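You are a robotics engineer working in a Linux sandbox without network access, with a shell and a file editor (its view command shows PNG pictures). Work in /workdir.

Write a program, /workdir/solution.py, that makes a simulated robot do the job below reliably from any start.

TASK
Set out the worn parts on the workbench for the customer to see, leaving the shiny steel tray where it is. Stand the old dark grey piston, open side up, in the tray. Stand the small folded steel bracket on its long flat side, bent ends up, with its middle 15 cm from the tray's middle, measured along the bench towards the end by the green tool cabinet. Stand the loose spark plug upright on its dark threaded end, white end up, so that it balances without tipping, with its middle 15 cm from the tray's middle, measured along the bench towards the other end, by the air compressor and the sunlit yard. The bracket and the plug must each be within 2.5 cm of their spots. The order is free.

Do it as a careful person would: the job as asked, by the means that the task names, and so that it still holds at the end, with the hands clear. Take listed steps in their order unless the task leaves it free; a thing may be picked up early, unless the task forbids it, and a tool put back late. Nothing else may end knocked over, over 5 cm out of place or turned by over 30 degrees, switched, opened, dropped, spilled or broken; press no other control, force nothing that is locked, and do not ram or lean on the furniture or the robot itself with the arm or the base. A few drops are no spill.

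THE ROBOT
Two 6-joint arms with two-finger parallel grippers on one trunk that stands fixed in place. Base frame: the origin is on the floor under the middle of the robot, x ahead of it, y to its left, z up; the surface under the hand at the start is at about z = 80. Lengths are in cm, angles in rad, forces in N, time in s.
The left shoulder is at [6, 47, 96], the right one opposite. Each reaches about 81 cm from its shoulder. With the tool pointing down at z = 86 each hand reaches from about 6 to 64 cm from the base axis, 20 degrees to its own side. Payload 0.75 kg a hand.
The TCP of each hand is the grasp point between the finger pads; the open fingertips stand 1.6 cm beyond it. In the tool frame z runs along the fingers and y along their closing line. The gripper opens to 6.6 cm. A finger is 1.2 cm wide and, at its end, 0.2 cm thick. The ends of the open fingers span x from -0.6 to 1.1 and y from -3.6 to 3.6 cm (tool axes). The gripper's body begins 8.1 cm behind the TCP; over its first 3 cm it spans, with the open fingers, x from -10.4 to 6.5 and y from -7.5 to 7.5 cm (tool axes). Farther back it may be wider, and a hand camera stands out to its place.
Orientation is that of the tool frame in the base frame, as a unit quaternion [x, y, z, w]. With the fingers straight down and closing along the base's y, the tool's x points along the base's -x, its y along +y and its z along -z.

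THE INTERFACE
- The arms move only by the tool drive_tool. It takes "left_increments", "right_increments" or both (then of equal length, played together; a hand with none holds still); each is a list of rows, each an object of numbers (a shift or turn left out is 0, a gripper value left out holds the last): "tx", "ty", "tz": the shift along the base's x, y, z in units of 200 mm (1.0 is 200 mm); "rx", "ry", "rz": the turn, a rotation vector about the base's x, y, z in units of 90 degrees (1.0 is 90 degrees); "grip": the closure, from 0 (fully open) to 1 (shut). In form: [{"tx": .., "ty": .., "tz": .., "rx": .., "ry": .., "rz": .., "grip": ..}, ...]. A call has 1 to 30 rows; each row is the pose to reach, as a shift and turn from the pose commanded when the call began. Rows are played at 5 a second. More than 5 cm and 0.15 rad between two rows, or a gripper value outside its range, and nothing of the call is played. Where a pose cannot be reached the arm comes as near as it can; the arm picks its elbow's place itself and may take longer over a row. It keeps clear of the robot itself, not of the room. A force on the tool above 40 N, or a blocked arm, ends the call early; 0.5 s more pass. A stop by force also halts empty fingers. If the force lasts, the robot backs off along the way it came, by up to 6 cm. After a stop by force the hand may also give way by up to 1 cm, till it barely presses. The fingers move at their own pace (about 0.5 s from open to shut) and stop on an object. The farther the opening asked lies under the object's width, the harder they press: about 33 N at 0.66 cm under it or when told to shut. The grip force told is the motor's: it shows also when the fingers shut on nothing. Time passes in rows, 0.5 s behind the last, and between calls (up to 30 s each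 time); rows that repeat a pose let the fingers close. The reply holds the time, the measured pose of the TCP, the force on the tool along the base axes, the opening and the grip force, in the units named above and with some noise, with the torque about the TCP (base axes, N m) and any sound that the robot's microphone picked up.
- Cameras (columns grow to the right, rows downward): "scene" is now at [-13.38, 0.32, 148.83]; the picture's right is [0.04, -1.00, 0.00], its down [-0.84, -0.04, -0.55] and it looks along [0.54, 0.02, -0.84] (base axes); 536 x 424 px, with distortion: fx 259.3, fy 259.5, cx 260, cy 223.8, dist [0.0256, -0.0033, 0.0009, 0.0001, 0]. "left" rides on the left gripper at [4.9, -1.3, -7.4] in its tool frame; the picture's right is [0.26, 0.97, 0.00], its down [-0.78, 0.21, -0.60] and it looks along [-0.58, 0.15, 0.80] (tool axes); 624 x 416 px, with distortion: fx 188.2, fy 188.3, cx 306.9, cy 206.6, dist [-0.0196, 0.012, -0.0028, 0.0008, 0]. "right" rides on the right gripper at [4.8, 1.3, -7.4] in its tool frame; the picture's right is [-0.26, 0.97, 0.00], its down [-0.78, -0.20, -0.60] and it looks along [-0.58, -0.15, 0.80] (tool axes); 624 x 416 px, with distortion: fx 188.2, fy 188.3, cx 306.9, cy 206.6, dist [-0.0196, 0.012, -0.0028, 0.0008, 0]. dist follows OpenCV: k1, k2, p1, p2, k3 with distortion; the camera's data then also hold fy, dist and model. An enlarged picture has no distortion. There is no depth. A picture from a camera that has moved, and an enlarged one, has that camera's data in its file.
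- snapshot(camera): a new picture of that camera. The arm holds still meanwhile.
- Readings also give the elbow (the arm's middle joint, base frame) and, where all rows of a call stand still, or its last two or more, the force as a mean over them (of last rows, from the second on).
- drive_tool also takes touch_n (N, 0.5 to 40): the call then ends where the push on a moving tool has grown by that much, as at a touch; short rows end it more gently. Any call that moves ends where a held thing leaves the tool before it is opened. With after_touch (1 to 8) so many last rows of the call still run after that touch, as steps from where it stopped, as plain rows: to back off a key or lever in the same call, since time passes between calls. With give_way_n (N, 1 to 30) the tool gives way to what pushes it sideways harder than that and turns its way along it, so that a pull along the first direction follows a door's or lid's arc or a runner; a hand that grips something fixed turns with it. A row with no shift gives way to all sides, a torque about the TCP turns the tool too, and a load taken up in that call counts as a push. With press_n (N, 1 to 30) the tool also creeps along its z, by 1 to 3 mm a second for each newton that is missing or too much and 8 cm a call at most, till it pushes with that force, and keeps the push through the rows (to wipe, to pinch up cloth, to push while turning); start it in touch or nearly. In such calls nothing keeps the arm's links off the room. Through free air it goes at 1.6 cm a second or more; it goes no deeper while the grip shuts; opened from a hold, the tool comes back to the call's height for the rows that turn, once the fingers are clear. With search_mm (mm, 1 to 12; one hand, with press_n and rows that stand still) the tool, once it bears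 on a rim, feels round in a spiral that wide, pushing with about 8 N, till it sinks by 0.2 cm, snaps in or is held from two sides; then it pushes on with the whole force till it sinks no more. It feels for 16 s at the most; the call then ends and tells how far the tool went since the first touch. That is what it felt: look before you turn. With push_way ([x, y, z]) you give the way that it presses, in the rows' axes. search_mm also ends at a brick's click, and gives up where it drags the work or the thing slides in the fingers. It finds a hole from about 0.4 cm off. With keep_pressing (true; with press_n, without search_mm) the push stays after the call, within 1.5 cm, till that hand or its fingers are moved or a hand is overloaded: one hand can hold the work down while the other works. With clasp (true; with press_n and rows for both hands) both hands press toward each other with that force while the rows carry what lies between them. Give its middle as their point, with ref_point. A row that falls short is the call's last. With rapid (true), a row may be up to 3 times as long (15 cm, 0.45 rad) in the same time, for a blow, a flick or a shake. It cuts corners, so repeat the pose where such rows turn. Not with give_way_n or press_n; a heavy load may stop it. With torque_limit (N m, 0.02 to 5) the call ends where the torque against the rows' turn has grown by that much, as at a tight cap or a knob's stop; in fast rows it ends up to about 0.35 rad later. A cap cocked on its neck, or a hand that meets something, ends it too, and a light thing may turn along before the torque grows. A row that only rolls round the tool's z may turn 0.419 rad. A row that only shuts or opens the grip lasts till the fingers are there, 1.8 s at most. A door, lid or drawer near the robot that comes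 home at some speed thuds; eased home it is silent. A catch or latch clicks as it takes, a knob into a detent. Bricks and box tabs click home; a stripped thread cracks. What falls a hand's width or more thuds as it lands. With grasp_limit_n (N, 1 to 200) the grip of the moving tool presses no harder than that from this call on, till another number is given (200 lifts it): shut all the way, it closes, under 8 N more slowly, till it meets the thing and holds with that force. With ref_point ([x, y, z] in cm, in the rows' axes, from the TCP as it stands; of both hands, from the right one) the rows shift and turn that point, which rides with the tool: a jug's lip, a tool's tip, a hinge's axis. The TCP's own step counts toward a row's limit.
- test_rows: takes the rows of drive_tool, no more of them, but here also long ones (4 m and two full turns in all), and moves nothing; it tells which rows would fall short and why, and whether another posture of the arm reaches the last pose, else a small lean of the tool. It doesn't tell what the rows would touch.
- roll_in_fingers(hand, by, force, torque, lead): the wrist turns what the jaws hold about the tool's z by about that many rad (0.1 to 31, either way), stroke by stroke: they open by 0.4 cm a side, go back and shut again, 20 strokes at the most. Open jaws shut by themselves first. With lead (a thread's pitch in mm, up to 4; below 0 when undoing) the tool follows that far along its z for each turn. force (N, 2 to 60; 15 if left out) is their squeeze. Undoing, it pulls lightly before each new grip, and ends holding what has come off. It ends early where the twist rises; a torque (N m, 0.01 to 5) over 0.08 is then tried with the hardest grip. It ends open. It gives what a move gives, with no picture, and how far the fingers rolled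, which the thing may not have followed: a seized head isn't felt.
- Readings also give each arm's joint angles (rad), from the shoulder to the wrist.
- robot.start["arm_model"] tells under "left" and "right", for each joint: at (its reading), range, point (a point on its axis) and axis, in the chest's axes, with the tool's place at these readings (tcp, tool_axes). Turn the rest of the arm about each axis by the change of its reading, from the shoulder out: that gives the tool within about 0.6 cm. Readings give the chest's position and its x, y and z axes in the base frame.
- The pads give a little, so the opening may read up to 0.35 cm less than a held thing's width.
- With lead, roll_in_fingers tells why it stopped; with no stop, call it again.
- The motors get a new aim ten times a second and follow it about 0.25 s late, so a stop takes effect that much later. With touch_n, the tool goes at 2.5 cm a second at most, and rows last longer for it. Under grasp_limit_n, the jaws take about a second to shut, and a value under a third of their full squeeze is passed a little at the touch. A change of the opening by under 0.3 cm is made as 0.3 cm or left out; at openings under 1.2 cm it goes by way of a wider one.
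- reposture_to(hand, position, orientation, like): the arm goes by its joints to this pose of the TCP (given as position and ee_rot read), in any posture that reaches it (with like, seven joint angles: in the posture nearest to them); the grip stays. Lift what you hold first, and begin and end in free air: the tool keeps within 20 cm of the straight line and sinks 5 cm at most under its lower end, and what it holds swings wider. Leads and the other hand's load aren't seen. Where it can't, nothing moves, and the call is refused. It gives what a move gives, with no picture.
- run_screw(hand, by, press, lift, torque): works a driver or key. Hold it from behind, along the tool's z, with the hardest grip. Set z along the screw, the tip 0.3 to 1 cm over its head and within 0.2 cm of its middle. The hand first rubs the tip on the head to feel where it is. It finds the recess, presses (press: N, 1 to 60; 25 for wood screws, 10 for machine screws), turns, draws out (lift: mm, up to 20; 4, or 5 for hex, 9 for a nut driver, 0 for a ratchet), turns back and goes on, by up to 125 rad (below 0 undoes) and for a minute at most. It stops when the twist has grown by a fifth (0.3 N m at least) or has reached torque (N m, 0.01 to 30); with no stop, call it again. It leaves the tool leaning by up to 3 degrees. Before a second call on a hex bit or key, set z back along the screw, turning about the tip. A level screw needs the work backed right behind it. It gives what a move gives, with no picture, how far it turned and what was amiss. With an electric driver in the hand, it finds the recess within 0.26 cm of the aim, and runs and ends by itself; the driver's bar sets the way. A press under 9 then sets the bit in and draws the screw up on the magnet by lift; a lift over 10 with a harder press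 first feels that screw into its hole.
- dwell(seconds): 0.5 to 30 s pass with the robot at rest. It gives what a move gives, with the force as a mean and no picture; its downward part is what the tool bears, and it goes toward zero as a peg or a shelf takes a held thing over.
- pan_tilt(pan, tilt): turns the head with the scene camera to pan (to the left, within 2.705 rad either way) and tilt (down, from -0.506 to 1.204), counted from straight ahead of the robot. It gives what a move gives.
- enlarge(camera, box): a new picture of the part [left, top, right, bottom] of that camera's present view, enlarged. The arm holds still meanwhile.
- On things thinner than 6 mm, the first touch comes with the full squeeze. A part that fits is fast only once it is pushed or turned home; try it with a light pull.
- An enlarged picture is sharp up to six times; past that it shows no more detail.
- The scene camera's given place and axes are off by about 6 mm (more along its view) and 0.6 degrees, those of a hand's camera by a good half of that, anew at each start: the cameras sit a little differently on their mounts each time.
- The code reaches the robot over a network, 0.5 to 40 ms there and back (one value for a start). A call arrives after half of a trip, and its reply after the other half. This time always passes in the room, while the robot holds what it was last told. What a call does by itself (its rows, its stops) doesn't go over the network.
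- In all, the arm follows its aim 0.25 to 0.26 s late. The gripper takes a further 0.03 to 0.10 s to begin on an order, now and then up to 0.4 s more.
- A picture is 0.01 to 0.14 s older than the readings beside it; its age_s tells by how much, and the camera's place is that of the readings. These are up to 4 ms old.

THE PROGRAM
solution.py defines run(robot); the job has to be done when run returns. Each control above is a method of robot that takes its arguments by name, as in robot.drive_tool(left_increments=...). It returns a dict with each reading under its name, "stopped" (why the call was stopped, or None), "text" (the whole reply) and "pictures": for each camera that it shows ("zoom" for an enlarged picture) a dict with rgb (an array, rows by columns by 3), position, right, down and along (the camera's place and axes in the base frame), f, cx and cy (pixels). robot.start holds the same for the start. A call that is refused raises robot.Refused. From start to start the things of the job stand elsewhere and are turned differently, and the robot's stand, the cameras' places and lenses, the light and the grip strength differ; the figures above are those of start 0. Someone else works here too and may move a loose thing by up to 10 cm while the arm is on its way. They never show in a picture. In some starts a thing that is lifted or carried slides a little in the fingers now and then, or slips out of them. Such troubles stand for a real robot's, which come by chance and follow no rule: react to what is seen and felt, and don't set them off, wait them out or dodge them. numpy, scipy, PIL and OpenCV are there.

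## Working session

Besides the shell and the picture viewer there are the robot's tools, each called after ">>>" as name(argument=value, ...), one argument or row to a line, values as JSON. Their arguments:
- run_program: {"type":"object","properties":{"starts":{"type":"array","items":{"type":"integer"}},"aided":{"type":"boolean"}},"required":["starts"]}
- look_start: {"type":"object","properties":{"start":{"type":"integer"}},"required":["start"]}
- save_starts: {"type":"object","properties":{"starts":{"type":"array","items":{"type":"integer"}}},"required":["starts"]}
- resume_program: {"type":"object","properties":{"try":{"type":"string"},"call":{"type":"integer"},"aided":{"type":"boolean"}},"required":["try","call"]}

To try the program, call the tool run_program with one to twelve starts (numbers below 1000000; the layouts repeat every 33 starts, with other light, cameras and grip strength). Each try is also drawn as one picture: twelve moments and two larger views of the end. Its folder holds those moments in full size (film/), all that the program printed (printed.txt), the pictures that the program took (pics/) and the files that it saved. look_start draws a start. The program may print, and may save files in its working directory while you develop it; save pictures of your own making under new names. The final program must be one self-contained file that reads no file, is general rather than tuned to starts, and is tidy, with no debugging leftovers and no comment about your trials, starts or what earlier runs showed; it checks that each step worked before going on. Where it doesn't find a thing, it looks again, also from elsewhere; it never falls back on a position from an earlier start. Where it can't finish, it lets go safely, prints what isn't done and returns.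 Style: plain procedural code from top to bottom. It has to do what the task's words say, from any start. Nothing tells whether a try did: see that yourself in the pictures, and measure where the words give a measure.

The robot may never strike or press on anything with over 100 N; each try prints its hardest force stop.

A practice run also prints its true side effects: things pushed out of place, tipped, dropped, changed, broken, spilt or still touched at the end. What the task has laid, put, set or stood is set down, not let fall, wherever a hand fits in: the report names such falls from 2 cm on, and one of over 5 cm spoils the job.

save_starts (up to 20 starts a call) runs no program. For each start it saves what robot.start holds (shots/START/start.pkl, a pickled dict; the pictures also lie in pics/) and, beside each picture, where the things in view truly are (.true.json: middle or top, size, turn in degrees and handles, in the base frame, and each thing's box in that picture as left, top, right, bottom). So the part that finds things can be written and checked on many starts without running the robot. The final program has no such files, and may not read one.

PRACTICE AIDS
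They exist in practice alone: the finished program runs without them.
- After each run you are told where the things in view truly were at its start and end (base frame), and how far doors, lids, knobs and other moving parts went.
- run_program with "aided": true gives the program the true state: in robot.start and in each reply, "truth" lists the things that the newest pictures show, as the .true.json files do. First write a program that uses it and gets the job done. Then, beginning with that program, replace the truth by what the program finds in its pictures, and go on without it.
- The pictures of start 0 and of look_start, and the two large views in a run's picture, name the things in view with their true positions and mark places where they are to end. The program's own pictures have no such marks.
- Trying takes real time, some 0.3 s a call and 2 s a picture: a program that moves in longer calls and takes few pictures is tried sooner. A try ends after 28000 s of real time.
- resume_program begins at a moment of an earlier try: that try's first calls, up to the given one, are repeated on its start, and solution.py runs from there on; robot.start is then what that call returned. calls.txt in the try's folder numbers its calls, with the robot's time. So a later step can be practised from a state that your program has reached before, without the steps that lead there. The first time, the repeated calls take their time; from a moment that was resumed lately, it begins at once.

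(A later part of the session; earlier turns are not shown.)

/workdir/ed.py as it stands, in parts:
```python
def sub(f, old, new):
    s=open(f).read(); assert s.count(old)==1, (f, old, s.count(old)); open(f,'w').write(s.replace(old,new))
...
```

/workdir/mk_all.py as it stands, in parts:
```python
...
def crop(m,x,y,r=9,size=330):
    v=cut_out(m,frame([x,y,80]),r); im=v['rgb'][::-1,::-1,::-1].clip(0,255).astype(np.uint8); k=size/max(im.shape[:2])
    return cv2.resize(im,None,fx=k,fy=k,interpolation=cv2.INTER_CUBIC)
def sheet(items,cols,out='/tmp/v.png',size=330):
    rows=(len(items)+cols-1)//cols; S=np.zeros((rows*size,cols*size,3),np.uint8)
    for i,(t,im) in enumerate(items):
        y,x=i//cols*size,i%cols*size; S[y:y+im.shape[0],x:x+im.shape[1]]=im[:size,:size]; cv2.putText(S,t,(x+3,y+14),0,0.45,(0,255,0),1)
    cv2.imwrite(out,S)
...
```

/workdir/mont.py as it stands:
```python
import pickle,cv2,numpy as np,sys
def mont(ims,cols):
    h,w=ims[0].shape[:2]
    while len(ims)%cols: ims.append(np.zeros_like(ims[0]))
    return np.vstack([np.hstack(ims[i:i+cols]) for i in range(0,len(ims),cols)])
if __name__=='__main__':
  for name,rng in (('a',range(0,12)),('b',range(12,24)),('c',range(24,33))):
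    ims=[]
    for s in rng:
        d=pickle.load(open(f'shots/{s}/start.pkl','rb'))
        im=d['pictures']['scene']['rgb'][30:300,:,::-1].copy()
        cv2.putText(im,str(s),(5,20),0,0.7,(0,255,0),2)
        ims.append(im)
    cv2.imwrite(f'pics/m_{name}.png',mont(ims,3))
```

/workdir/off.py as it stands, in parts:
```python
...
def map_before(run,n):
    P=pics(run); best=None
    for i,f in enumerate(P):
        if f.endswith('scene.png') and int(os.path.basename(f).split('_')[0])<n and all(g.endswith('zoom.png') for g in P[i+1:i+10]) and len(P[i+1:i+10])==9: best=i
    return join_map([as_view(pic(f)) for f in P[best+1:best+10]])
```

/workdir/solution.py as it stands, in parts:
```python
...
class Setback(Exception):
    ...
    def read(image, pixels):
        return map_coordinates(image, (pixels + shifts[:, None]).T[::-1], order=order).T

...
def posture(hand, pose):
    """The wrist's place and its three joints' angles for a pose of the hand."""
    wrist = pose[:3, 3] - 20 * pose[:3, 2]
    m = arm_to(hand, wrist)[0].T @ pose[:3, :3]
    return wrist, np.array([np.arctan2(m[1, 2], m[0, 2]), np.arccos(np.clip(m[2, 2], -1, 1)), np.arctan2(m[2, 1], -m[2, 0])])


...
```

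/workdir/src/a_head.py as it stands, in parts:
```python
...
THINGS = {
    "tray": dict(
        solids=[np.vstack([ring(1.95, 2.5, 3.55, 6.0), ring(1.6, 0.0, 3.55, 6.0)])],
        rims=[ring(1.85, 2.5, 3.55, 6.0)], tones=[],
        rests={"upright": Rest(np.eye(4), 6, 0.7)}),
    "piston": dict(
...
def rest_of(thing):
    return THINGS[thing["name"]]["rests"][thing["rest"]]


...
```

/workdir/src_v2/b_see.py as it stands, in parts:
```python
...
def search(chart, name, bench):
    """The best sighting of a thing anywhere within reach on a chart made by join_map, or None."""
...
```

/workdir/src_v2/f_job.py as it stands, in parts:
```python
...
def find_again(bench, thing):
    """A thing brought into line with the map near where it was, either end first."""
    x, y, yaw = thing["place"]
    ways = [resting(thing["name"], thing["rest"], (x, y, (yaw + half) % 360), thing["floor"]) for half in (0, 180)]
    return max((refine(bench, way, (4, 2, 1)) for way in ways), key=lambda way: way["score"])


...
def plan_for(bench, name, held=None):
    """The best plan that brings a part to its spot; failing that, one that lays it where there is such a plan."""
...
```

```bash
cd /workdir && cat src_v2/f_job.py; cat build.py; cat mk_all.py; cat ed.py
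```

```text
# ---------------------------------------------------------------- looking over the bench

def enlarged(robot, wide, point, half_width):
    """The head camera's close view of a point; half_width is the tangent of half its angle."""
    half, size = half_width * wide["f"] * [1, 0.79], np.array(wide["rgb"].shape[1::-1])
    middle = np.clip(project(wide, point), half, size - half - 1)
    box = np.r_[middle - half, middle + half].astype(int).tolist()
    return as_view(robot.enlarge(camera="scene", box=box)["pictures"]["zoom"])


def look_around(arms, bench, name):
    """Look for a thing from above the bench, in the part of a hand camera's view that the fingers leave free."""
    for arm in arms.values():
        side, thing = np.sign(SHOULDER[arm["hand"]][1]), None
        for x, lean in ((30, 0), (36, 12), (44, 20), (55, 25)):
            travel(arm, bench, frame([x, side * 18, BENCH + 26], tool(0, lean)), 10)
            view = locate(arm, bench)
            thing = view["located"] and search(join_map([dict(view, rgb=view["rgb"][:140])]), name, bench)
            if thing:
                break
        park(arm, bench)
        if thing:
            return thing
    return None


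def find_again(bench, thing):
    """A thing brought into line with the map near where it was, either end first."""
    x, y, yaw = thing["place"]
    ways = [resting(thing["name"], thing["rest"], (x, y, (yaw + half) % 360), thing["floor"]) for half in (0, 180)]
    return max((refine(bench, way, (4, 2, 1)) for way in ways), key=lambda way: way["score"])


def survey(robot, arms, bench):
    """Map the bench anew and find the things on it: where they are expected, else anywhere, else from elsewhere."""
    robot.pan_tilt(pan=0, tilt=0.88)
    wide = as_view(robot.snapshot(camera="scene")["pictures"]["scene"])
    tiles = [enlarged(robot, wide, [x, y, BENCH], 0.23) for x in (30, 48, 68) for y in (-27, 0, 27)]
    bench.update(join_map(tiles), wide=wide)
    things = bench["things"]
    for name in THINGS:
        thing = find_again(bench, things.pop(name)) if name in things else None
        note(" expected", name, thing and (thing["rest"], thing["place"], round(thing["score"], 2)))  #D
        if not thing or credit(thing, bench["doubts"]) < rest_of(thing).sure:
            thing = search(bench, name, bench)
        if name in DEV.get("blind", []): DEV["blind"].remove(name); thing = None  #D
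        if thing:
            things[name] = thing
            keep("survey_" + name, bench, name, thing["pose"])  #D
    for name in THINGS:
        if name not in things and (thing := look_around(arms, bench, name)):
            things[name] = thing
    note("survey", {n: (t["rest"], t["place"].round(2).tolist(), round(t["score"], 2)) for n, t in bench["things"].items()})  #D


def goal_spots(bench):
    """The parts' spots. The grain runs along the bench; the green cabinet is at its left end, the yard at its right."""
    field, wood = edge_field(bench, 1.0), shrink(bench["wood"], 9)
    angle = 0.5 * np.arctan2(field[1][wood].sum(), -field[0][wood].sum())
    middle, leftward = bench["things"]["tray"]["place"][:2], np.array([-np.sin(angle), np.cos(angle)])
    return {"piston": middle, "bracket": middle + SPACING * leftward, "plug": middle - SPACING * leftward}


def unfinished(bench):
    """The parts that are not seen standing on their spots."""
    things = bench["things"]
    if "tray" not in things:
        return list(PARTS)
    spots = goal_spots(bench)

    def done(name):
        if name not in things or things[name]["rest"] != "upright":
            return False
        spot = things[name]["place"][:2]
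        return in_tray(things, spot, 2.2) if name == "piston" else norm(spot - spots[name]) < 1.8

    return [name for name in PARTS if not done(name)]


# ---------------------------------------------------------------- taking a part up and setting it down

def plan_for(bench, name, held=None):
    """The best plan that brings a part to its spot; failing that, one that lays it where there is such a plan."""
    thing, spot, heights = bench["things"][name], goal_spots(bench)[name], relief(bench["things"], name)
    sight = (spot - bench["pose"][:2, 3]) / norm(spot - bench["pose"][:2, 3])

    def blindness(pose):
        """The plug's swing in the fingers shows only where the head looks along their closing line."""
        return 2 * (1 - abs(pose[:2, 1] @ sight)) if name == "plug" else 0

    @lru_cache
    def stopovers(x, y):
        poses = [resting(name, thing["rest"], (x, y, yaw)) for yaw in range(0, 360, 30)]
        onward = [best_plan(ways_to_take(pose, heights), goals[::2], heights) for pose in poses]
        return [dict(pose, cost=lambda _, cost=plan["cost"]: cost) for pose, plan in zip(poses, onward) if plan]

    floor = TRAY_FLOOR if name == "piston" else BENCH
    goals = [dict(resting(name, "upright", (*spot, yaw), floor), cost=blindness) for yaw in range(0, 360, 15)]
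    for awkward in (False, True):
        ways = [held] if held else ways_to_take(thing, heights, bench["tried"], awkward)
        plan = best_plan(ways, goals, heights)
        for x, y, _ in bare_spots(bench, 6, [36, 0.8 * spot[1]])[:12] if ways else []:
            plan = plan or best_plan(ways, stopovers(x, y), heights)
        note("PLAN", name, awkward, plan and (plan["hand"], plan["goal"]["rest"], plan["goal"]["place"].round(1).tolist(), "lean", np.degrees(np.arccos(-0.99999 * plan["pose"][2, 2])).round(), np.degrees(np.arccos(-0.99999 * (plan["goal"]["pose"] @ plan["grip"])[2, 2])).round(), round(plan["cost"], 2)))  #D
        if plan:
            return plan
    return None


def confirm(view, bench, name):
    """Check in a hand's view that a part rests where it is thought to, and note its exact place."""
    thing = bench["things"][name]
    seen = refine(view, thing, (4, 2, 1))
    note("  seen", name, seen["place"] - thing["place"], seen["score"])  #D
    keep("seen_" + name, view, name, seen["pose"])  #D
    if seen["score"] < 0.35:
        bench["doubts"].append(thing)
        raise Setback(f"the {name} is not as expected")
    bench["things"][name] = seen
    return seen["pose"]


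def take(arm, bench, plan):
    """Come in along the fingers, following the part in the hand's camera, and close on it."""
    name, thing = plan["name"], bench["things"][plan["name"]]
    above = min(body(name, thing["pose"])[:, 2].max() - thing["floor"] + 0.5, 5)
    travel(arm, bench, backed(plan["pose"], 5), 3.5)
    set_fingers(arm, opening_for(name))
    view = locate(arm, bench)
    if not view["located"]:
        raise Setback(f"the {arm['hand']} hand could not tell where it is")
    settle(arm, backed(confirm(view, bench, name) @ plan["approach"], above), 0.25)
    target = confirm(locate(arm, bench), bench, name) @ plan["approach"]
    settle(arm, backed(target, above / 2), 0.25)
    settle(arm, raised(target, 0.5), 0.2)
    settle(arm, target, 0.15)
    ease(arm)
    note("  at pick", deg(gap(where(arm), target)))  #D
    arm["grip"] = plan["grip"] @ inv(target) @ where(arm)
    set_fingers(arm, 0)
    if abs(arm["opening"] - THINGS[name]["width"]) > 0.6:
        raise Setback(f"the fingers did not close on the {name}")
    arm["load"] = name


def off_fingers(view, hand, level):
    """Where a view shows no edges of the nearly shut hand, save those against something white."""
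    points, mask = hand_points(1.0)[0], np.ones(view["rgb"].shape[:2], np.uint8)
    for side in (-1, 1):
        half = project(view, placed(hand, points[side * points[:, 1] > 0]))
        cv2.fillConvexPoly(mask, cv2.convexHull(half.astype(np.int32)), 0)
    white = np.log(blur(view["rgb"], 1.0)[..., 2] + 6) > level + 0.3
    return shrink(mask, 11) | ~shrink(~white, 7)


def measure_plug(arm, bench):
    """Find how the plug sits in the fingers, from the hand's camera and the head's together."""
    near = locate(arm, bench)
    hand, hold = where(arm), frame(THINGS["plug"]["hold"])
    guess = hand @ inv(arm["grip"])
    far = enlarged(arm["robot"], bench["wide"], placed(guess, [0, 0, 3.3]), 0.1)
    far.update(level=bench["level"], mask=off_fingers(far, hand, bench["level"]))

    def poses_of(x):
        pose = nudged(guess @ hold, x[:3], [x[3], x[4], 0]) @ inv(hold)
        return pose, pose @ frame(0.4 * np.tanh(x[5]) * UP)     # the cameras may differ a little on its height

    def moved(across, along, swing):
        return [*hand[:3, :3] @ [across, 0, along], *swing * hand[:2, 1], 0]

    def fitted(starts):
        return fit([near, far], "plug", poses_of, starts, [0.3, 0.3, 0.3, 0.08, 0.08, 0.5], (4, 2.2, 1.2))

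    x, scores = fitted([moved(0, 0, swing) for swing in (0, -0.2, 0.2)])
    if scores[0] < 0.28 or scores[1] < 0.38:    # it may have slid far between the pads, or swung about their line
        note("  measure first", x[:3], np.degrees(x[3:5]), x[5], np.array(scores))  #D
        field, slides = edge_field(far, 3), np.mgrid[-2:2.1:0.3, -0.8:2.1:0.25].reshape(2, -1).T
        trials = []
        for swing in np.arange(-1.2, 1.3, 0.08):
            pixels = project(far, [poses_of(moved(*slide, swing))[0][:3, 3] for slide in [(0, 0), *slides]])
            likes = likeness(far, field, "plug", poses_of(moved(0, 0, swing))[0], pixels[1:] - pixels[0])
            trials.append((likes.max(), moved(*slides[likes.argmax()], swing)))
        x, scores = max((x, scores), fitted([x for _, x in sorted(trials)[-5:]]), key=lambda result: sum(result[1]))
    pose = poses_of(x)[0]
    keep("near", near, "plug", pose); keep("far", far, "plug", poses_of(x)[1])  #D
    note("  measure", x[:3], np.degrees(x[3:5]), x[5], np.array(scores), "at", pose[:3, 3], "tilt", np.degrees(pose[:2, 2]))  #D
    if scores[0] < 0.2 or scores[1] < 0.3 or not near["located"]:
        raise Setback("the plug could not be made out in the fingers")
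    arm["grip"] = inv(pose) @ hand
    return pose


def balance(arm, bench, goal):
    """Bring the held plug down on its spot, till it bears on the bench and is seen to be plumb."""
    down = False
    for height in (1.5, 0.8) + 6 * (0.6,):
        held = measure_plug(arm, bench)
        tilt, axis = np.arccos(min(held[2, 2], 1)), np.cross(held[:3, 2], UP)
        if down and tilt < 0.06 and held[2, 3] < BENCH + 0.5:
            return
        if tilt > 0.2:
            break
        target = frame(goal["pose"][:3, 3], matrix(axis) @ held[:3, :3]) @ arm["grip"]
        down = tilt < 0.03 and norm(held[:3, 3] - goal["pose"][:3, 3]) < 1.2
        if down:
            lower(arm, target[2, 3], 1.5)
        else:
            settle(arm, raised(target, height), 0.2)
    raise Setback("the plug does not stand plumb")


def set_down(arm, bench, goal):
    """Carry the held part to the goal and let it down till it rests; if it has slid, that is sooner than expected."""
    target = goal["pose"] @ arm["grip"]
    travel(arm, bench, target, 3)
    if goal["name"] == "plug" and goal["rest"] == "upright":
        balance(arm, bench, goal)
    else:
        for height in (2, 0.8):
            locate(arm, bench)
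            settle(arm, raised(target, height), 0.25, slack=4)
        lower(arm, target[2, 3], 1.5)


def put(arm, bench, goal):
    """Set the held part down, by a new plan where it has moved in the fingers, and let go."""
    name = arm["load"]
    for tries_left in range(4, -1, -1):
        try:
            set_down(arm, bench, goal)
            break
        except Setback as setback:
            held = dict(hand=arm["hand"], pose=where(arm), grip=arm["grip"], cost=0)
            plan = tries_left and arm["load"] and plan_for(bench, name, held)
            if not plan:
                raise
            print(setback)
            note("SETBACK (held)", setback)  #D
            goal = plan["goal"]
    spot = (where(arm) @ inv(arm["grip"]) @ inv(rest_of(goal).pose))[:2, 3]
    arm["load"], bench["things"][name] = None, resting(name, goal["rest"], (*spot, goal["place"][2]), goal["floor"])
    set_fingers(arm, OPEN)
    if name == "plug":                          # to the head, one that has toppled away from it looks much the same
        confirm(locate(arm, bench), bench, name)


def clear_hand(arm, bench):
    """Set down whatever the hand still holds, right there; open it and park it."""
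    if name := arm["load"]:
        lower(arm, where(arm)[2, 3] + BENCH - body(name, where(arm) @ inv(arm["grip"]))[:, 2].min(), 5)
        arm["load"], bench["things"][name]["pose"] = None, where(arm) @ inv(arm["grip"])
    if arm["opening"] < OPEN - 0.5:
        set_fingers(arm, OPEN)
    park(arm, bench)


# ---------------------------------------------------------------- the job

def next_plan(arms, bench, todo):
    """A plan for the first part that has one. A part that fell onto its spot is set down again where that can be."""
    fallen = [name for name in PARTS if name not in todo and any(name in arm["dropped"] for arm in arms.values())]
    tries = [way["name"] for way in bench["tried"]]
    for name in sorted(fallen + todo, key=lambda name: tries.count(name) // 3):
        for arm in arms.values():
            arm["dropped"].discard(name)
        if {name, "tray"} <= set(bench["things"]) and (plan := plan_for(bench, name)):
            return plan
    return None


def run(robot):
    arms = {hand: new_arm(robot, hand) for hand in SHOULDER}
    bench, todo, idle = dict(things={}, doubts=[], tried=[]), list(PARTS), 0
    for rounds_left in range(20, -1, -1):
        try:
            for arm in arms.values():
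                clear_hand(arm, bench)
            survey(robot, arms, bench)
            todo = unfinished(bench)
            plan = rounds_left > 2 and next_plan(arms, bench, todo)
            if not plan:
                idle += 1
                if not todo or idle > 2:
                    break
                continue
            arm = arms[plan["hand"]]
            bench["tried"].append(plan)
            if not arm["calibrated"]:
                calibrate(arm, bench)
            take(arm, bench, plan)
            put(arm, bench, plan["goal"])
        except (Setback, robot.Refused) as setback:
            print(setback)
            note("SETBACK", setback)  #D
    print("Not done: " + ", ".join(todo) if todo else "All three parts stand on their spots.")
import glob,sys
src=''.join(open(f).read() for f in sorted(glob.glob('/workdir/src/*.py')))
if 'final' in sys.argv:
    src=''.join(l for l in src.splitlines(True) if not l.rstrip().endswith('#D'))
elif len(sys.argv)>1:
    src=src.replace('DEV = dict()','DEV = dict(%s)'%sys.argv[1])
compile(src,'solution.py','exec'); open('/workdir/solution.py','w').write(src); print(src.count('\n'),'lines')
exec(open('/workdir/off.py').read())
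import re
def surveys(run):
    P=pics(run); L=[l for l in open(f'/workdir/runs/{run}/log.txt') if re.match(r'\s*\d+ survey \{',l)]
    idx=[i for i,f in enumerate(P) if f.endswith('scene.png') and not os.path.basename(f).startswith('000') and len(P[i+1:i+10])==9 and all(g.endswith('zoom.png') for g in P[i+1:i+10])]
    return [(P[i+1:i+10],eval(l[l.index('{'):l.rindex('}')+1])) for i,l in zip(idx,L)]
def getmap(run,k):
    S=surveys(run); k%=len(S); fn=f'/tmp/maps/{run}_{k}.pkl'
    if not os.path.exists(fn): pickle.dump((join_map([as_view(pic(f)) for f in S[k][0]]),S[k][1]),open(fn,'wb'))
    return pickle.load(open(fn,'rb'))
def crop(m,x,y,r=9,size=330):
    v=cut_out(m,frame([x,y,80]),r); im=v['rgb'][::-1,::-1,::-1].clip(0,255).astype(np.uint8); k=size/max(im.shape[:2])
    return cv2.resize(im,None,fx=k,fy=k,interpolation=cv2.INTER_CUBIC)
def sheet(items,cols,out='/tmp/v.png',size=330):
    rows=(len(items)+cols-1)//cols; S=np.zeros((rows*size,cols*size,3),np.uint8)
    for i,(t,im) in enumerate(items):
        y,x=i//cols*size,i%cols*size; S[y:y+im.shape[0],x:x+im.shape[1]]=im[:size,:size]; cv2.putText(S,t,(x+3,y+14),0,0.45,(0,255,0),1)
    cv2.imwrite(out,S)
def overlay(m,t,r=6,size=330):
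    v=cut_out(m,frame([*t['place'][:2],80]),r); im=v['rgb'][...,::-1].clip(0,255).astype(np.uint8); k=size/max(im.shape[:2])
    im=cv2.resize(im,None,fx=k,fy=k,interpolation=cv2.INTER_CUBIC); p,_,s=outline(v,t['name'],t['pose'])
    for q in p[s>0]: cv2.circle(im,tuple(np.clip((q+0.5)*k-0.5,-99,999).round().astype(int).tolist()),1,(0,255,0),-1)
    return im[::-1,::-1].copy()
def local(m,name,rest,x,y,yaws=None,fl=80):
    v=cut_out(m,frame([x,y,80]),12); fld=edge_field(v,2.0); sh=np.mgrid[-24:25:3,-24:25:3].reshape(2,-1).T; c=[]
    for yaw in (np.arange(0,360,THINGS[name]['rests'][rest].step) if yaws is None else yaws):
        s=likeness(v,fld,name,resting(name,rest,(x,y,yaw),fl)['pose'],sh,0); c.append((s.max(),*(np.array([x,y])+CELL*sh[s.argmax(),::-1]),yaw))
    return max((refine(m,resting(name,rest,g[1:],fl)) for g in sorted(c)[-3:]),key=lambda t:t['score'])
def parts(m,t):
    v=cut_out(m,t['pose'],11); f=edge_field(v,1.0); T=THINGS[t['name']]; tones=T['tones']; T['tones']=[]
    e=likeness(v,f,t['name'],t['pose'])[0]; T['tones']=tones
    return f"{t['score']:.2f} e{e:.2f} t{(t['score']-0.75*e)/0.25:.2f}"
def sub(f, old, new):
    s=open(f).read(); assert s.count(old)==1, (f, old, s.count(old)); open(f,'w').write(s.replace(old,new))
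def cut(f, a, b, new):
    s=open(f).read(); i=s.index(a); j=s.index(b,i) if b else len(s); open(f,'w').write(s[:i]+new+s[j:])
a,b,c,d,e,f=('/workdir/src/'+n+'.py' for n in ('a_head','b_see','c_reg','d_plan','e_move','f_job'))
```

```bash
cd /workdir && cp src_v2/* src/ && cat > /tmp/e.py <<'EOF'
exec(open('/workdir/ed.py').read())
sub(d,"""    return wrist, np.array([np.arctan2(m[1, 2], m[0, 2]), np.arccos(np.clip(m[2, 2], -1, 1)), np.arctan2(m[2, 1], -m[2, 0])])
""","""    return wrist, np.arctan2([m[1, 2], norm(m[:2, 2]), m[2, 1]], [m[0, 2], m[2, 2], -m[2, 0]])
""")
EOF
python /tmp/e.py && python build.py final && awk 'length>120' solution.py; python -m pyflakes solution.py; ls runs | tail -20; ls runs/016_start74; cat sv.py lg.sh; nproc
```

```text
992 lines
015_start72
015_start73
016_start74
016_start75
016_start76
016_start77
016_start78
016_start79
016_start80
016_start81
016_start82
016_start83
016_start84
016_start85
017_start86
017_start87
017_start88
017_start89
017_start90
017_start91
calls.txt
film
film.png
k01_survey_tray.png
k02_survey_piston.png
k03_survey_bracket.png
k04_survey_plug.png
k05_seen_piston.png
k06_seen_piston.png
k07_survey_tray.png
k08_survey_piston.png
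k09_survey_bracket.png
k10_survey_plug.png
k11_seen_bracket.png
k12_seen_bracket.png
k13_survey_tray.png
k14_survey_piston.png
k15_survey_bracket.png
k16_survey_plug.png
k17_seen_plug.png
k18_seen_plug.png
k19_near.png
k20_far.png
k21_near.png
k22_far.png
k23_near.png
k24_far.png
k25_near.png
k26_far.png
k27_seen_plug.png
k28_survey_tray.png
k29_survey_piston.png
k30_survey_bracket.png
k31_survey_plug.png
log.txt
pics
printed.txt
solution.py
import sys,re
for run in sys.argv[1:]:
    print('==',run); last={}; prev=''
    for l in open(f'/workdir/runs/{run}/log.txt'):
        o=None
        if re.match(r'\s*\d+ survey \{',l):
            d=eval(l[l.index('{'):l.rindex('}')+1]); ch=[]
            for n in ('tray','piston','bracket','plug'):
                v=d.get(n); w=last.get(n)
                if (v is None)!=(w is None) or v and (v[0]!=w[0] or abs(v[1][0]-w[1][0])+abs(v[1][1]-w[1][1])>0.5):
                    ch.append(f"{n} {v[0][0]} ({v[1][0]:.1f},{v[1][1]:.1f},{v[1][2]:.0f}) {v[2]}" if v else n+' GONE')
            last=d; o='S: '+'; '.join(ch) if ch else None
        elif ' PLAN ' in l:
            o=re.sub(r"[',()\[\]]|lean|\.0\b",'',l[11:].strip()).replace('False','').replace('  ',' ')
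            if o.endswith('None'): o=None if 'True' not in o else 'noplan '+o.split()[0]
        elif 'SETBACK' in l: o='!'+l[14:].strip().replace(' out of the fingers','')[:60]
        if o and o!=prev: print(o,end=' | ' if not o.startswith('S:') else '\n   '); prev=o
    print()
#!/bin/bash
# lg.sh run [pattern]: compact log
sed 's/np.float64//g' /workdir/runs/$1/log.txt | grep -v "   drive\|   off\|settle 0\| expected [a-z]* [(N]" | cut -c7-${2:-200}
2
python3.13: No module named pyflakes
```

>>> run_program(
  starts=[92,93,94,95,96,97,98,99,100,101,102,103],
)

```text
start 92: the program ran to its end; ended at 340 s after 305 calls; force stops 0; side effects: none; picture: runs/018_start92/film.png
truly, at the start (base frame, cm): old piston middle [29.6, -1.9, 81.8], turned -120.0 degrees; bolt dish top [60.7, 2.0, 80.4], turned -90.0 degrees; steel bracket middle [36.4, 15.1, 81.0], turned -90.0 degrees; workbench top [73.0, 12.5, 80.0], turned -90.0 degrees; old spark plug middle [36.4, -18.0, 80.8], turned -90.0 degrees; parts tray middle [60.7, 2.0, 81.2], turned -90.0 degrees; spark plug middle [65.0, 42.0, 91.2], turned -90.0 degrees; left bench drawer middle [38.9, 40.5, 67.0], slid to 0.0 (shut 0.0, open 34.0); right bench drawer middle [38.9, -12.5, 67.0], slid to 0.0 (shut 0.0, open 34.0)
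truly, at the end (base frame, cm): old piston middle [60.6, 1.8, 82.2], turned -137.0 degrees; bolt dish top [60.7, 2.0, 80.4], turned -90.0 degrees; steel bracket middle [60.6, 16.8, 81.0], turned -45.0 degrees; workbench top [73.0, 12.5, 80.0], turned -90.0 degrees; old spark plug middle [60.5, -13.0, 83.3], turned -80.0 degrees
truly, parts that move: left bench drawer slides from 0 (shut) to 340 (open) mm: 0 at the start, 0 to 0 on the way, 0 at the end; right bench drawer slides from 0 (shut) to 340 (open) mm: 0 at the start, 0 to 0 on the way, 0 at the end
the bracket slipped out of the fingers
the plug slipped out of the fingers
All three parts stand on their spots.

start 93: the program ran to its end; ended at 263 s after 224 calls; force stops 0; side effects: none; picture: runs/018_start93/film.png
truly, at the start (base frame, cm): old piston middle [27.2, -12.4, 81.8], turned -150.0 degrees; bolt dish top [52.0, -15.4, 80.4], turned -90.0 degrees; steel bracket middle [34.7, 14.0, 81.0], turned -90.0 degrees; workbench top [73.0, 12.5, 80.0], turned -90.0 degrees; old spark plug middle [36.4, -18.0, 80.8], turned -90.0 degrees; parts tray middle [52.0, -15.4, 81.2], turned -90.0 degrees; right bench drawer middle [38.9, -12.5, 67.0], slid to 0.0 (shut 0.0, open 34.0)
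truly, at the end (base frame, cm): old piston middle [51.8, -15.4, 82.2], turned -135.0 degrees; bolt dish top [52.0, -15.4, 80.4], turned -90.0 degrees; steel bracket middle [51.8, -0.3, 81.0], turned -73.0 degrees; workbench top [73.0, 12.5, 80.0], turned -90.0 degrees; old spark plug middle [51.7, -30.7, 83.3], turned 44.0 degrees
truly, parts that move: right bench drawer slides from 0 (shut) to 340 (open) mm: 0 at the start, 0 to 0 on the way, 0 at the end; left bench drawer slides from 0 (shut) to 340 (open) mm: 0 at the start, 0 to 0 on the way, 0 at the end
the bracket is not as expected
All three parts stand on their spots.

start 94: the program ran to its end; ended at 276 s after 254 calls; force stops 1, the hardest at 40 N; side effects: none; picture: runs/018_start94/film.png
truly, at the start (base frame, cm): old piston middle [24.7, 0.6, 81.8], turned 50.0 degrees; bolt dish top [58.8, 1.8, 80.4], turned -90.0 degrees; steel bracket middle [25.5, 12.0, 81.0], turned -90.0 degrees; workbench top [73.0, 17.5, 80.0], turned -90.0 degrees; old spark plug middle [36.4, -13.0, 80.8], turned -90.0 degrees; parts tray middle [58.8, 1.8, 81.2], turned -90.0 degrees; right bench drawer middle [38.9, -7.5, 67.0], slid to 0.0 (shut 0.0, open 34.0)
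truly, at the end (base frame, cm): old piston middle [58.6, 2.1, 82.2], turned 134.0 degrees; bolt dish top [58.8, 1.8, 80.4], turned -90.0 degrees; steel bracket middle [58.8, 16.7, 81.0], turned -44.0 degrees; workbench top [73.0, 17.5, 80.0], turned -90.0 degrees; old spark plug middle [58.9, -13.2, 83.3], turned 44.0 degrees; left bench drawer middle [38.9, 45.5, 67.0], slid to 0.0 (shut 0.0, open 34.0)
truly, parts that move: right bench drawer slides from 0 (shut) to 340 (open) mm: 0 at the start, 0 to 0 on the way, 0 at the end; left bench drawer slides from 0 (shut) to 340 (open) mm: 0 at the start, 0 to 0 on the way, 0 at the end
the left arm was stopped: stopped in row 1 (left hand): the force on the tool passed i
All three parts stand on their spots.

start 95: the program ran to its end; ended at 292 s after 264 calls; force stops 0; side effects: none; picture: runs/018_start95/film.png
truly, at the start (base frame, cm): old piston middle [25.4, -3.3, 81.8], turned -164.0 degrees; bolt dish top [51.0, -5.8, 80.4], turned -90.0 degrees; steel bracket middle [24.8, 10.9, 81.0], turned -90.0 degrees; workbench top [73.0, 17.5, 80.0], turned -90.0 degrees; old spark plug middle [36.4, -13.0, 80.8], turned -90.0 degrees; parts tray middle [51.0, -5.8, 81.2], turned -90.0 degrees; right bench drawer middle [38.9, -7.5, 67.0], slid to 0.0 (shut 0.0, open 34.0)
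truly, at the end (base frame, cm): old piston middle [50.8, -6.1, 82.2], turned -133.0 degrees; bolt dish top [51.0, -5.8, 80.4], turned -90.0 degrees; steel bracket middle [50.9, 9.3, 81.0], turned -43.0 degrees; workbench top [73.0, 17.5, 80.0], turned -90.0 degrees; old spark plug middle [51.0, -20.8, 83.3], turned 60.0 degrees; left bench drawer middle [38.9, 45.5, 67.0], slid to 0.0 (shut 0.0, open 34.0)
truly, parts that move: right bench drawer slides from 0 (shut) to 340 (open) mm: 0 at the start, 0 to 0 on the way, 0 at the end; left bench drawer slides from 0 (shut) to 340 (open) mm: 0 at the start, 0 to 0 on the way, 0 at the end
the plug slipped out of the fingers
All three parts stand on their spots.

start 96: the program ran to its end; ended at 289 s after 265 calls; force stops 0; side effects: none; picture: runs/018_start96/film.png
truly, at the start (base frame, cm): old piston middle [39.0, -4.7, 81.8], turned 9.0 degrees; bolt dish top [56.6, -3.8, 80.4], turned -90.0 degrees; steel bracket middle [41.7, 5.4, 81.0], turned -90.0 degrees; workbench top [73.0, 17.5, 80.0], turned -90.0 degrees; old spark plug middle [36.4, -13.0, 80.8], turned -90.0 degrees; parts tray middle [56.6, -3.8, 81.2], turned -90.0 degrees; right bench drawer middle [38.9, -7.5, 67.0], slid to 0.0 (shut 0.0, open 34.0)
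truly, at the end (base frame, cm): old piston middle [56.7, -3.7, 82.2], turned 39.0 degrees; bolt dish top [56.6, -3.8, 80.4], turned -90.0 degrees; steel bracket middle [56.4, 11.1, 81.0], turned -57.0 degrees; workbench top [73.0, 17.5, 80.0], turned -90.0 degrees; old spark plug middle [56.5, -19.0, 83.3], turned -3.0 degrees; left bench drawer middle [38.9, 45.5, 67.0], slid to 0.0 (shut 0.0, open 34.0)
truly, parts that move: right bench drawer slides from 0 (shut) to 340 (open) mm: 0 at the start, 0 to 0 on the way, 0 at the end; left bench drawer slides from 0 (shut) to 340 (open) mm: 0 at the start, 0 to 0 on the way, 0 at the end
the plug slipped out of the fingers
All three parts stand on their spots.

start 97: the program ran to its end; ended at 245 s after 223 calls; force stops 0; side effects: none; picture: runs/018_start97/film.png
truly, at the start (base frame, cm): old piston middle [28.9, -3.3, 81.8], turned 152.0 degrees; bolt dish top [56.9, -9.1, 80.4], turned -90.0 degrees; steel bracket middle [39.7, -1.8, 81.0], turned -90.0 degrees; workbench top [73.0, 12.5, 80.0], turned -90.0 degrees; old spark plug middle [36.4, -18.0, 80.8], turned -90.0 degrees; parts tray middle [56.9, -9.1, 81.2], turned -90.0 degrees; right bench drawer middle [38.9, -12.5, 67.0], slid to 0.0 (shut 0.0, open 34.0)
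truly, at the end (base frame, cm): old piston middle [57.4, -8.9, 82.2], turned 165.0 degrees; bolt dish top [56.9, -9.1, 80.4], turned -90.0 degrees; steel bracket middle [57.2, 6.0, 81.0], turned -45.0 degrees; workbench top [73.0, 12.5, 80.0], turned -90.0 degrees; old spark plug middle [56.6, -24.4, 83.3], turned 63.0 degrees; left bench drawer middle [38.9, 40.5, 67.0], slid to 0.0 (shut 0.0, open 34.0); spark plug middle [65.0, 42.0, 91.2], turned -90.0 degrees
truly, parts that move: right bench drawer slides from 0 (shut) to 340 (open) mm: 0 at the start, 0 to 0 on the way, 0 at the end; left bench drawer slides from 0 (shut) to 340 (open) mm: 0 at the start, 0 to 0 on the way, 0 at the end
All three parts stand on their spots.

start 98: the program ran to its end; ended at 236 s after 216 calls; force stops 0; side effects: none; picture: runs/018_start98/film.png
truly, at the start (base frame, cm): old piston middle [38.0, -4.8, 81.8], turned -166.0 degrees; bolt dish top [48.8, 2.7, 80.4], turned -90.0 degrees; steel bracket middle [25.7, 10.9, 81.0], turned -90.0 degrees; workbench top [73.0, 17.5, 80.0], turned -90.0 degrees; old spark plug middle [36.4, -13.0, 80.8], turned -90.0 degrees; parts tray middle [48.8, 2.7, 81.2], turned -90.0 degrees; spark plug middle [65.0, 47.0, 91.2], turned -90.0 degrees; left bench drawer middle [38.9, 45.5, 67.0], slid to 0.0 (shut 0.0, open 34.0); right bench drawer middle [38.9, -7.5, 67.0], slid to 0.0 (shut 0.0, open 34.0)
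truly, at the end (base frame, cm): old piston middle [48.6, 2.6, 82.2], turned -151.0 degrees; bolt dish top [48.8, 2.7, 80.4], turned -90.0 degrees; steel bracket middle [48.7, 17.4, 81.0], turned -60.0 degrees; workbench top [73.0, 17.5, 80.0], turned -90.0 degrees; old spark plug middle [48.7, -12.2, 83.3], turned 62.0 degrees; left bench drawer middle [38.9, 45.5, 67.0], slid to 0.0 (shut 0.0, open 34.0)
truly, parts that move: left bench drawer slides from 0 (shut) to 340 (open) mm: 0 at the start, 0 to 0 on the way, 0 at the end; right bench drawer slides from 0 (shut) to 340 (open) mm: 0 at the start, 0 to 0 on the way, 0 at the end
All three parts stand on their spots.

start 99: the program ran to its end; ended at 297 s after 257 calls; force stops 0; side effects: none; picture: runs/018_start99/film.png
truly, at the start (base frame, cm): old piston middle [38.7, 0.6, 81.8], turned 66.0 degrees; bolt dish top [51.2, -12.9, 80.4], turned -90.0 degrees; steel bracket middle [27.9, 10.2, 81.0], turned -90.0 degrees; workbench top [73.0, 12.5, 80.0], turned -90.0 degrees; old spark plug middle [36.4, -18.0, 80.8], turned -90.0 degrees; parts tray middle [51.2, -12.9, 81.2], turned -90.0 degrees; right bench drawer middle [38.9, -12.5, 67.0], slid to 0.0 (shut 0.0, open 34.0)
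truly, at the end (base frame, cm): old piston middle [50.9, -12.9, 82.2], turned 50.0 degrees; bolt dish top [51.2, -12.9, 80.4], turned -90.0 degrees; steel bracket middle [51.0, 2.1, 81.0], turned -44.0 degrees; workbench top [73.0, 12.5, 80.0], turned -90.0 degrees; old spark plug middle [51.4, -27.8, 83.3], turned 23.0 degrees; left bench drawer middle [38.9, 40.5, 67.0], slid to 0.0 (shut 0.0, open 34.0)
truly, parts that move: right bench drawer slides from 0 (shut) to 340 (open) mm: 0 at the start, 0 to 0 on the way, 0 at the end; left bench drawer slides from 0 (shut) to 340 (open) mm: 0 at the start, 0 to 0 on the way, 0 at the end
the bracket slipped out of the fingers
the plug does not stand plumb
All three parts stand on their spots.

start 100: the program ran to its end; ended at 272 s after 227 calls; force stops 0; side effects: none; picture: runs/018_start100/film.png
truly, at the start (base frame, cm): old piston middle [31.3, 6.2, 81.8], turned 171.0 degrees; bolt dish top [55.0, 2.4, 80.4], turned -90.0 degrees; steel bracket middle [37.0, 8.5, 81.0], turned -90.0 degrees; workbench top [78.0, 17.5, 80.0], turned -90.0 degrees; old spark plug middle [41.4, -13.0, 80.8], turned -90.0 degrees; parts tray middle [55.0, 2.4, 81.2], turned -90.0 degrees; right bench drawer middle [43.9, -7.5, 67.0], slid to 0.0 (shut 0.0, open 34.0)
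truly, at the end (base frame, cm): old piston middle [55.0, 2.6, 82.2], turned -115.0 degrees; bolt dish top [55.0, 2.4, 80.4], turned -90.0 degrees; steel bracket middle [54.8, 17.4, 81.0], turned -61.0 degrees; workbench top [78.0, 17.5, 80.0], turned -90.0 degrees; old spark plug middle [54.9, -12.5, 83.3], turned 63.0 degrees
truly, parts that move: right bench drawer slides from 0 (shut) to 340 (open) mm: 0 at the start, 0 to 0 on the way, 0 at the end; left bench drawer slides from 0 (shut) to 340 (open) mm: 0 at the start, 0 to 0 on the way, 0 at the end
the bracket is not as expected
All three parts stand on their spots.

start 101: the program ran to its end; ended at 294 s after 227 calls; force stops 0; side effects: none; picture: runs/018_start101/film.png
truly, at the start (base frame, cm): old piston middle [44.0, 8.1, 81.8], turned 87.0 degrees; bolt dish top [52.6, -10.4, 80.4], turned -90.0 degrees; steel bracket middle [24.4, 11.4, 81.0], turned -90.0 degrees; workbench top [73.0, 17.5, 80.0], turned -90.0 degrees; old spark plug middle [36.4, -13.0, 80.8], turned -90.0 degrees; parts tray middle [52.6, -10.4, 81.2], turned -90.0 degrees; right bench drawer middle [38.9, -7.5, 67.0], slid to 0.0 (shut 0.0, open 34.0)
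truly, at the end (base frame, cm): old piston middle [52.7, -10.5, 82.2], turned 42.0 degrees; bolt dish top [52.6, -10.4, 80.4], turned -90.0 degrees; steel bracket middle [52.4, 5.1, 81.0], turned -44.0 degrees; workbench top [73.0, 17.5, 80.0], turned -90.0 degrees; old spark plug middle [45.6, -17.1, 80.8], turned 20.0 degrees; left bench drawer middle [38.9, 45.5, 67.0], slid to 0.0 (shut 0.0, open 34.0)
truly, parts that move: right bench drawer slides from 0 (shut) to 340 (open) mm: 0 at the start, 0 to 0 on the way, 0 at the end; left bench drawer slides from 0 (shut) to 340 (open) mm: 0 at the start, 0 to 0 on the way, 0 at the end
the plug slipped out of the fingers
the plug slipped out of the fingers
Not done: plug

start 102: the program ran to its end; ended at 250 s after 229 calls; force stops 0; side effects: none; picture: runs/018_start102/film.png
truly, at the start (base frame, cm): old piston middle [31.0, 0.9, 81.8], turned -86.0 degrees; bolt dish top [60.5, 4.0, 80.4], turned -90.0 degrees; steel bracket middle [29.3, 17.5, 81.0], turned -90.0 degrees; workbench top [73.0, 22.5, 80.0], turned -90.0 degrees; old spark plug middle [36.4, -8.0, 80.8], turned -90.0 degrees; right bench drawer middle [38.9, -2.5, 67.0], slid to 0.0 (shut 0.0, open 34.0); parts tray middle [60.5, 4.0, 81.2], turned -90.0 degrees
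truly, at the end (base frame, cm): old piston middle [60.3, 4.1, 82.2], turned -103.0 degrees; bolt dish top [60.5, 4.0, 80.4], turned -90.0 degrees; steel bracket middle [60.4, 18.8, 81.0], turned -44.0 degrees; workbench top [73.0, 22.5, 80.0], turned -90.0 degrees; old spark plug middle [60.6, -10.8, 83.3], turned 48.0 degrees
truly, parts that move: right bench drawer slides from 0 (shut) to 340 (open) mm: 0 at the start, 0 to 0 on the way, 0 at the end; left bench drawer slides from 0 (shut) to 340 (open) mm: 0 at the start, 0 to 0 on the way, 0 at the end
All three parts stand on their spots.

start 103: the program ran to its end; ended at 255 s after 232 calls; force stops 0; side effects: none; picture: runs/018_start103/film.png
truly, at the start (base frame, cm): old piston middle [45.3, 5.0, 81.8], turned 85.0 degrees; bolt dish top [57.2, -10.8, 80.4], turned -90.0 degrees; steel bracket middle [36.8, 11.3, 81.0], turned -90.0 degrees; workbench top [73.0, 17.5, 80.0], turned -90.0 degrees; old spark plug middle [36.4, -13.0, 80.8], turned -90.0 degrees; parts tray middle [57.2, -10.8, 81.2], turned -90.0 degrees; right bench drawer middle [38.9, -7.5, 67.0], slid to 0.0 (shut 0.0, open 34.0)
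truly, at the end (base frame, cm): old piston middle [57.2, -10.7, 82.2], turned 70.0 degrees; bolt dish top [57.2, -10.8, 80.4], turned -90.0 degrees; steel bracket middle [57.2, 3.9, 81.0], turned -58.0 degrees; workbench top [73.0, 17.5, 80.0], turned -90.0 degrees; old spark plug middle [57.4, -25.9, 83.3], turned 45.0 degrees
truly, parts that move: right bench drawer slides from 0 (shut) to 340 (open) mm: 0 at the start, 0 to 0 on the way, 0 at the end; left bench drawer slides from 0 (shut) to 340 (open) mm: 0 at the start, 0 to 0 on the way, 0 at the end
All three parts stand on their spots.
```

View /workdir/runs/018_start101/film.png

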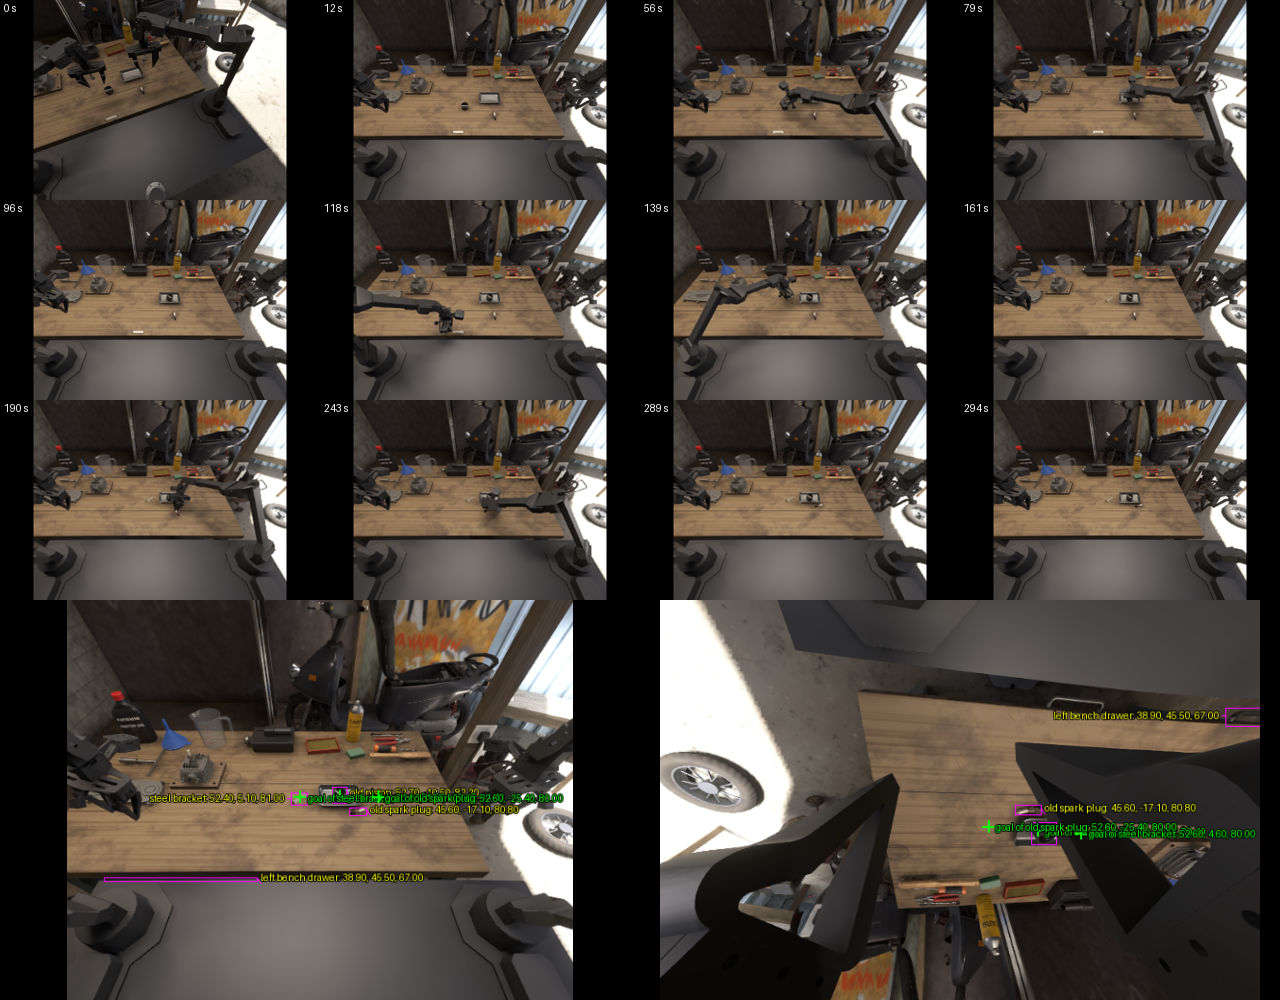

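```bash
cd /workdir && cat off.py; ls runs/018_start101/pics | grep png | tr '\n' ' '; tail -90 runs/018_start101/calls.txt | cut -c1-150 | awk 'NR%3==0'
```

```text
import pickle,sys,time,glob,json,os
exec(''.join(open(f).read() for f in sorted(glob.glob('/workdir/src/*.py'))))
from mont import mont
def note(*a): print(*a)
def keep(*a): pass
def pic(f):
    d=json.load(open(f[:-4]+'.json')); d['rgb']=cv2.imread(f)[...,::-1].copy(); return d
def pics(run): return sorted(glob.glob(f'/workdir/runs/{run}/pics/*.png'))
def map_before(run,n):
    P=pics(run); best=None
    for i,f in enumerate(P):
        if f.endswith('scene.png') and int(os.path.basename(f).split('_')[0])<n and all(g.endswith('zoom.png') for g in P[i+1:i+10]) and len(P[i+1:i+10])==9: best=i
    return join_map([as_view(pic(f)) for f in P[best+1:best+10]])
000_left.png 000_right.png 000_scene.png 010_scene.png 011_zoom.png 012_zoom.png 013_zoom.png 014_zoom.png 015_zoom.png 016_zoom.png 017_zoom.png 018_zoom.png 019_zoom.png 024_zoom.png 030_right.png 034_right.png 046_right.png 049_right.png 050_right.png 056_right.png 074_scene.png 075_zoom.png 076_zoom.png 077_zoom.png 078_zoom.png 079_zoom.png 080_zoom.png 081_zoom.png 082_zoom.png 083_zoom.png 088_zoom.png 094_left.png 098_left.png 112_left.png 116_left.png 118_left.png 121_left.png 141_scene.png 142_zoom.png 143_zoom.png 144_zoom.png 145_zoom.png 146_zoom.png 147_zoom.png 148_zoom.png 149_zoom.png 150_zoom.png 157_right.png 162_right.png 172_right.png 184_scene.png 185_zoom.png 186_zoom.png 187_zoom.png 188_zoom.png 189_zoom.png 190_zoom.png 191_zoom.png 192_zoom.png 193_zoom.png 200_right.png 204_right.png 222_scene.png 223_zoom.png 224_zoom.png 225_zoom.png 226_zoom.png 227_zoom.png 228_zoom.png 229_zoom.png 230_zoom.png 231_zoom.png 234_scene.png 235_zoom.png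 236_zoom.png 237_zoom.png 238_zoom.png 239_zoom.png 240_zoom.png 241_zoom.png 242_zoom.png 243_zoom.png 245_scene.png 246_zoom.png 247_zoom.png 248_zoom.png 249_zoom.png 250_zoom.png 251_zoom.png 252_zoom.png 253_zoom.png 254_zoom.png 140 180.2 s drive_tool
143 183.1 s drive_tool
146 186.6 s drive_tool
149 189.9 s drive_tool
152 194.3 s drive_tool
155 197.9 s drive_tool
158 203.4 s drive_tool
161 205.9 s snapshot
164 206.1 s enlarge
167 206.2 s enlarge
170 206.4 s enlarge
173 233.9 s drive_tool
176 237.8 s snapshot
179 241.2 s drive_tool
182 244.0 s drive_tool
185 247.7 s drive_tool
188 251.5 s drive_tool
191 255.1 s drive_tool
194 260.5 s drive_tool
197 261.6 s enlarge
200 261.8 s enlarge
203 261.9 s enlarge
206 289.4 s pan_tilt
209 289.6 s enlarge
212 289.7 s enlarge
215 289.9 s enlarge
218 293.7 s snapshot
221 293.8 s enlarge
224 293.9 s enlarge
227 294.1 s enlarge
```

```bash
cd /workdir && cat > t101.py <<'EOF'
exec(open('/workdir/mk_all.py').read())
run='018_start101'; items=[]
bench=dict(things={},doubts=[],tried=[])
for n in (150,193,231):
    m=map_before(run,n); bench.update(m)
    for name in THINGS:
        th=bench['things']
        t=find_again(bench,th.pop(name)) if name in th else None
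        if not t or t['score']<rest_of(t).sure: t=search(bench,name,bench)
        if t: th[name]=t
    print({k:(t['rest'],t['place'].round(1),round(t['score'],2)) for k,t in th.items()})
    items.append((str(n),crop(m,47,-15,14,420)))
    plan_for(bench,'plug')
pickle.dump(bench,open('/tmp/b101.pkl','wb'))
sheet(items,3,size=420)
EOF
python t101.py 2>&1 | grep -v "^search"
```

```text
{'tray': ('upright', array([ 51.2, -10.1,  -0. ]), np.float64(0.83)), 'piston': ('upright', array([ 51.4, -10.1,   0. ]), np.float64(0.75)), 'bracket': ('upright', array([ 51.2,   5.1, 136.1]), np.float64(0.74)), 'plug': ('lying', array([ 35.4, -12.6,  -0. ]), np.float64(0.68))}
PLAN plug False ('right', 'upright', [51.2, -25.1, 90.0], 'lean', np.float64(20.0), np.float64(70.0), np.float64(2.6))
{'tray': ('upright', array([ 51.2, -10.1, 359.9]), np.float64(0.83)), 'piston': ('upright', array([ 51.4, -10.1, 180. ]), np.float64(0.74)), 'bracket': ('upright', array([ 51.2,   5.1, 135.9]), np.float64(0.74)), 'plug': ('lying', array([ 42.7, -12.3, 306.5]), np.float64(0.69))}
PLAN plug False None
PLAN plug True ('right', 'lying', [35.0, -21.0, 330.0], 'lean', np.float64(40.0), np.float64(40.0), np.float64(3.96))
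{'tray': ('upright', array([ 51.3, -10.1, 359.9]), np.float64(0.83)), 'piston': ('upright', array([ 51.4, -10.1, 180. ]), np.float64(0.75)), 'bracket': ('upright', array([ 51.2,   5.1, 135.9]), np.float64(0.74)), 'plug': ('lying', array([ 44.5, -16.7, 290.6]), np.float64(0.67))}
PLAN plug False None
PLAN plug True None
```

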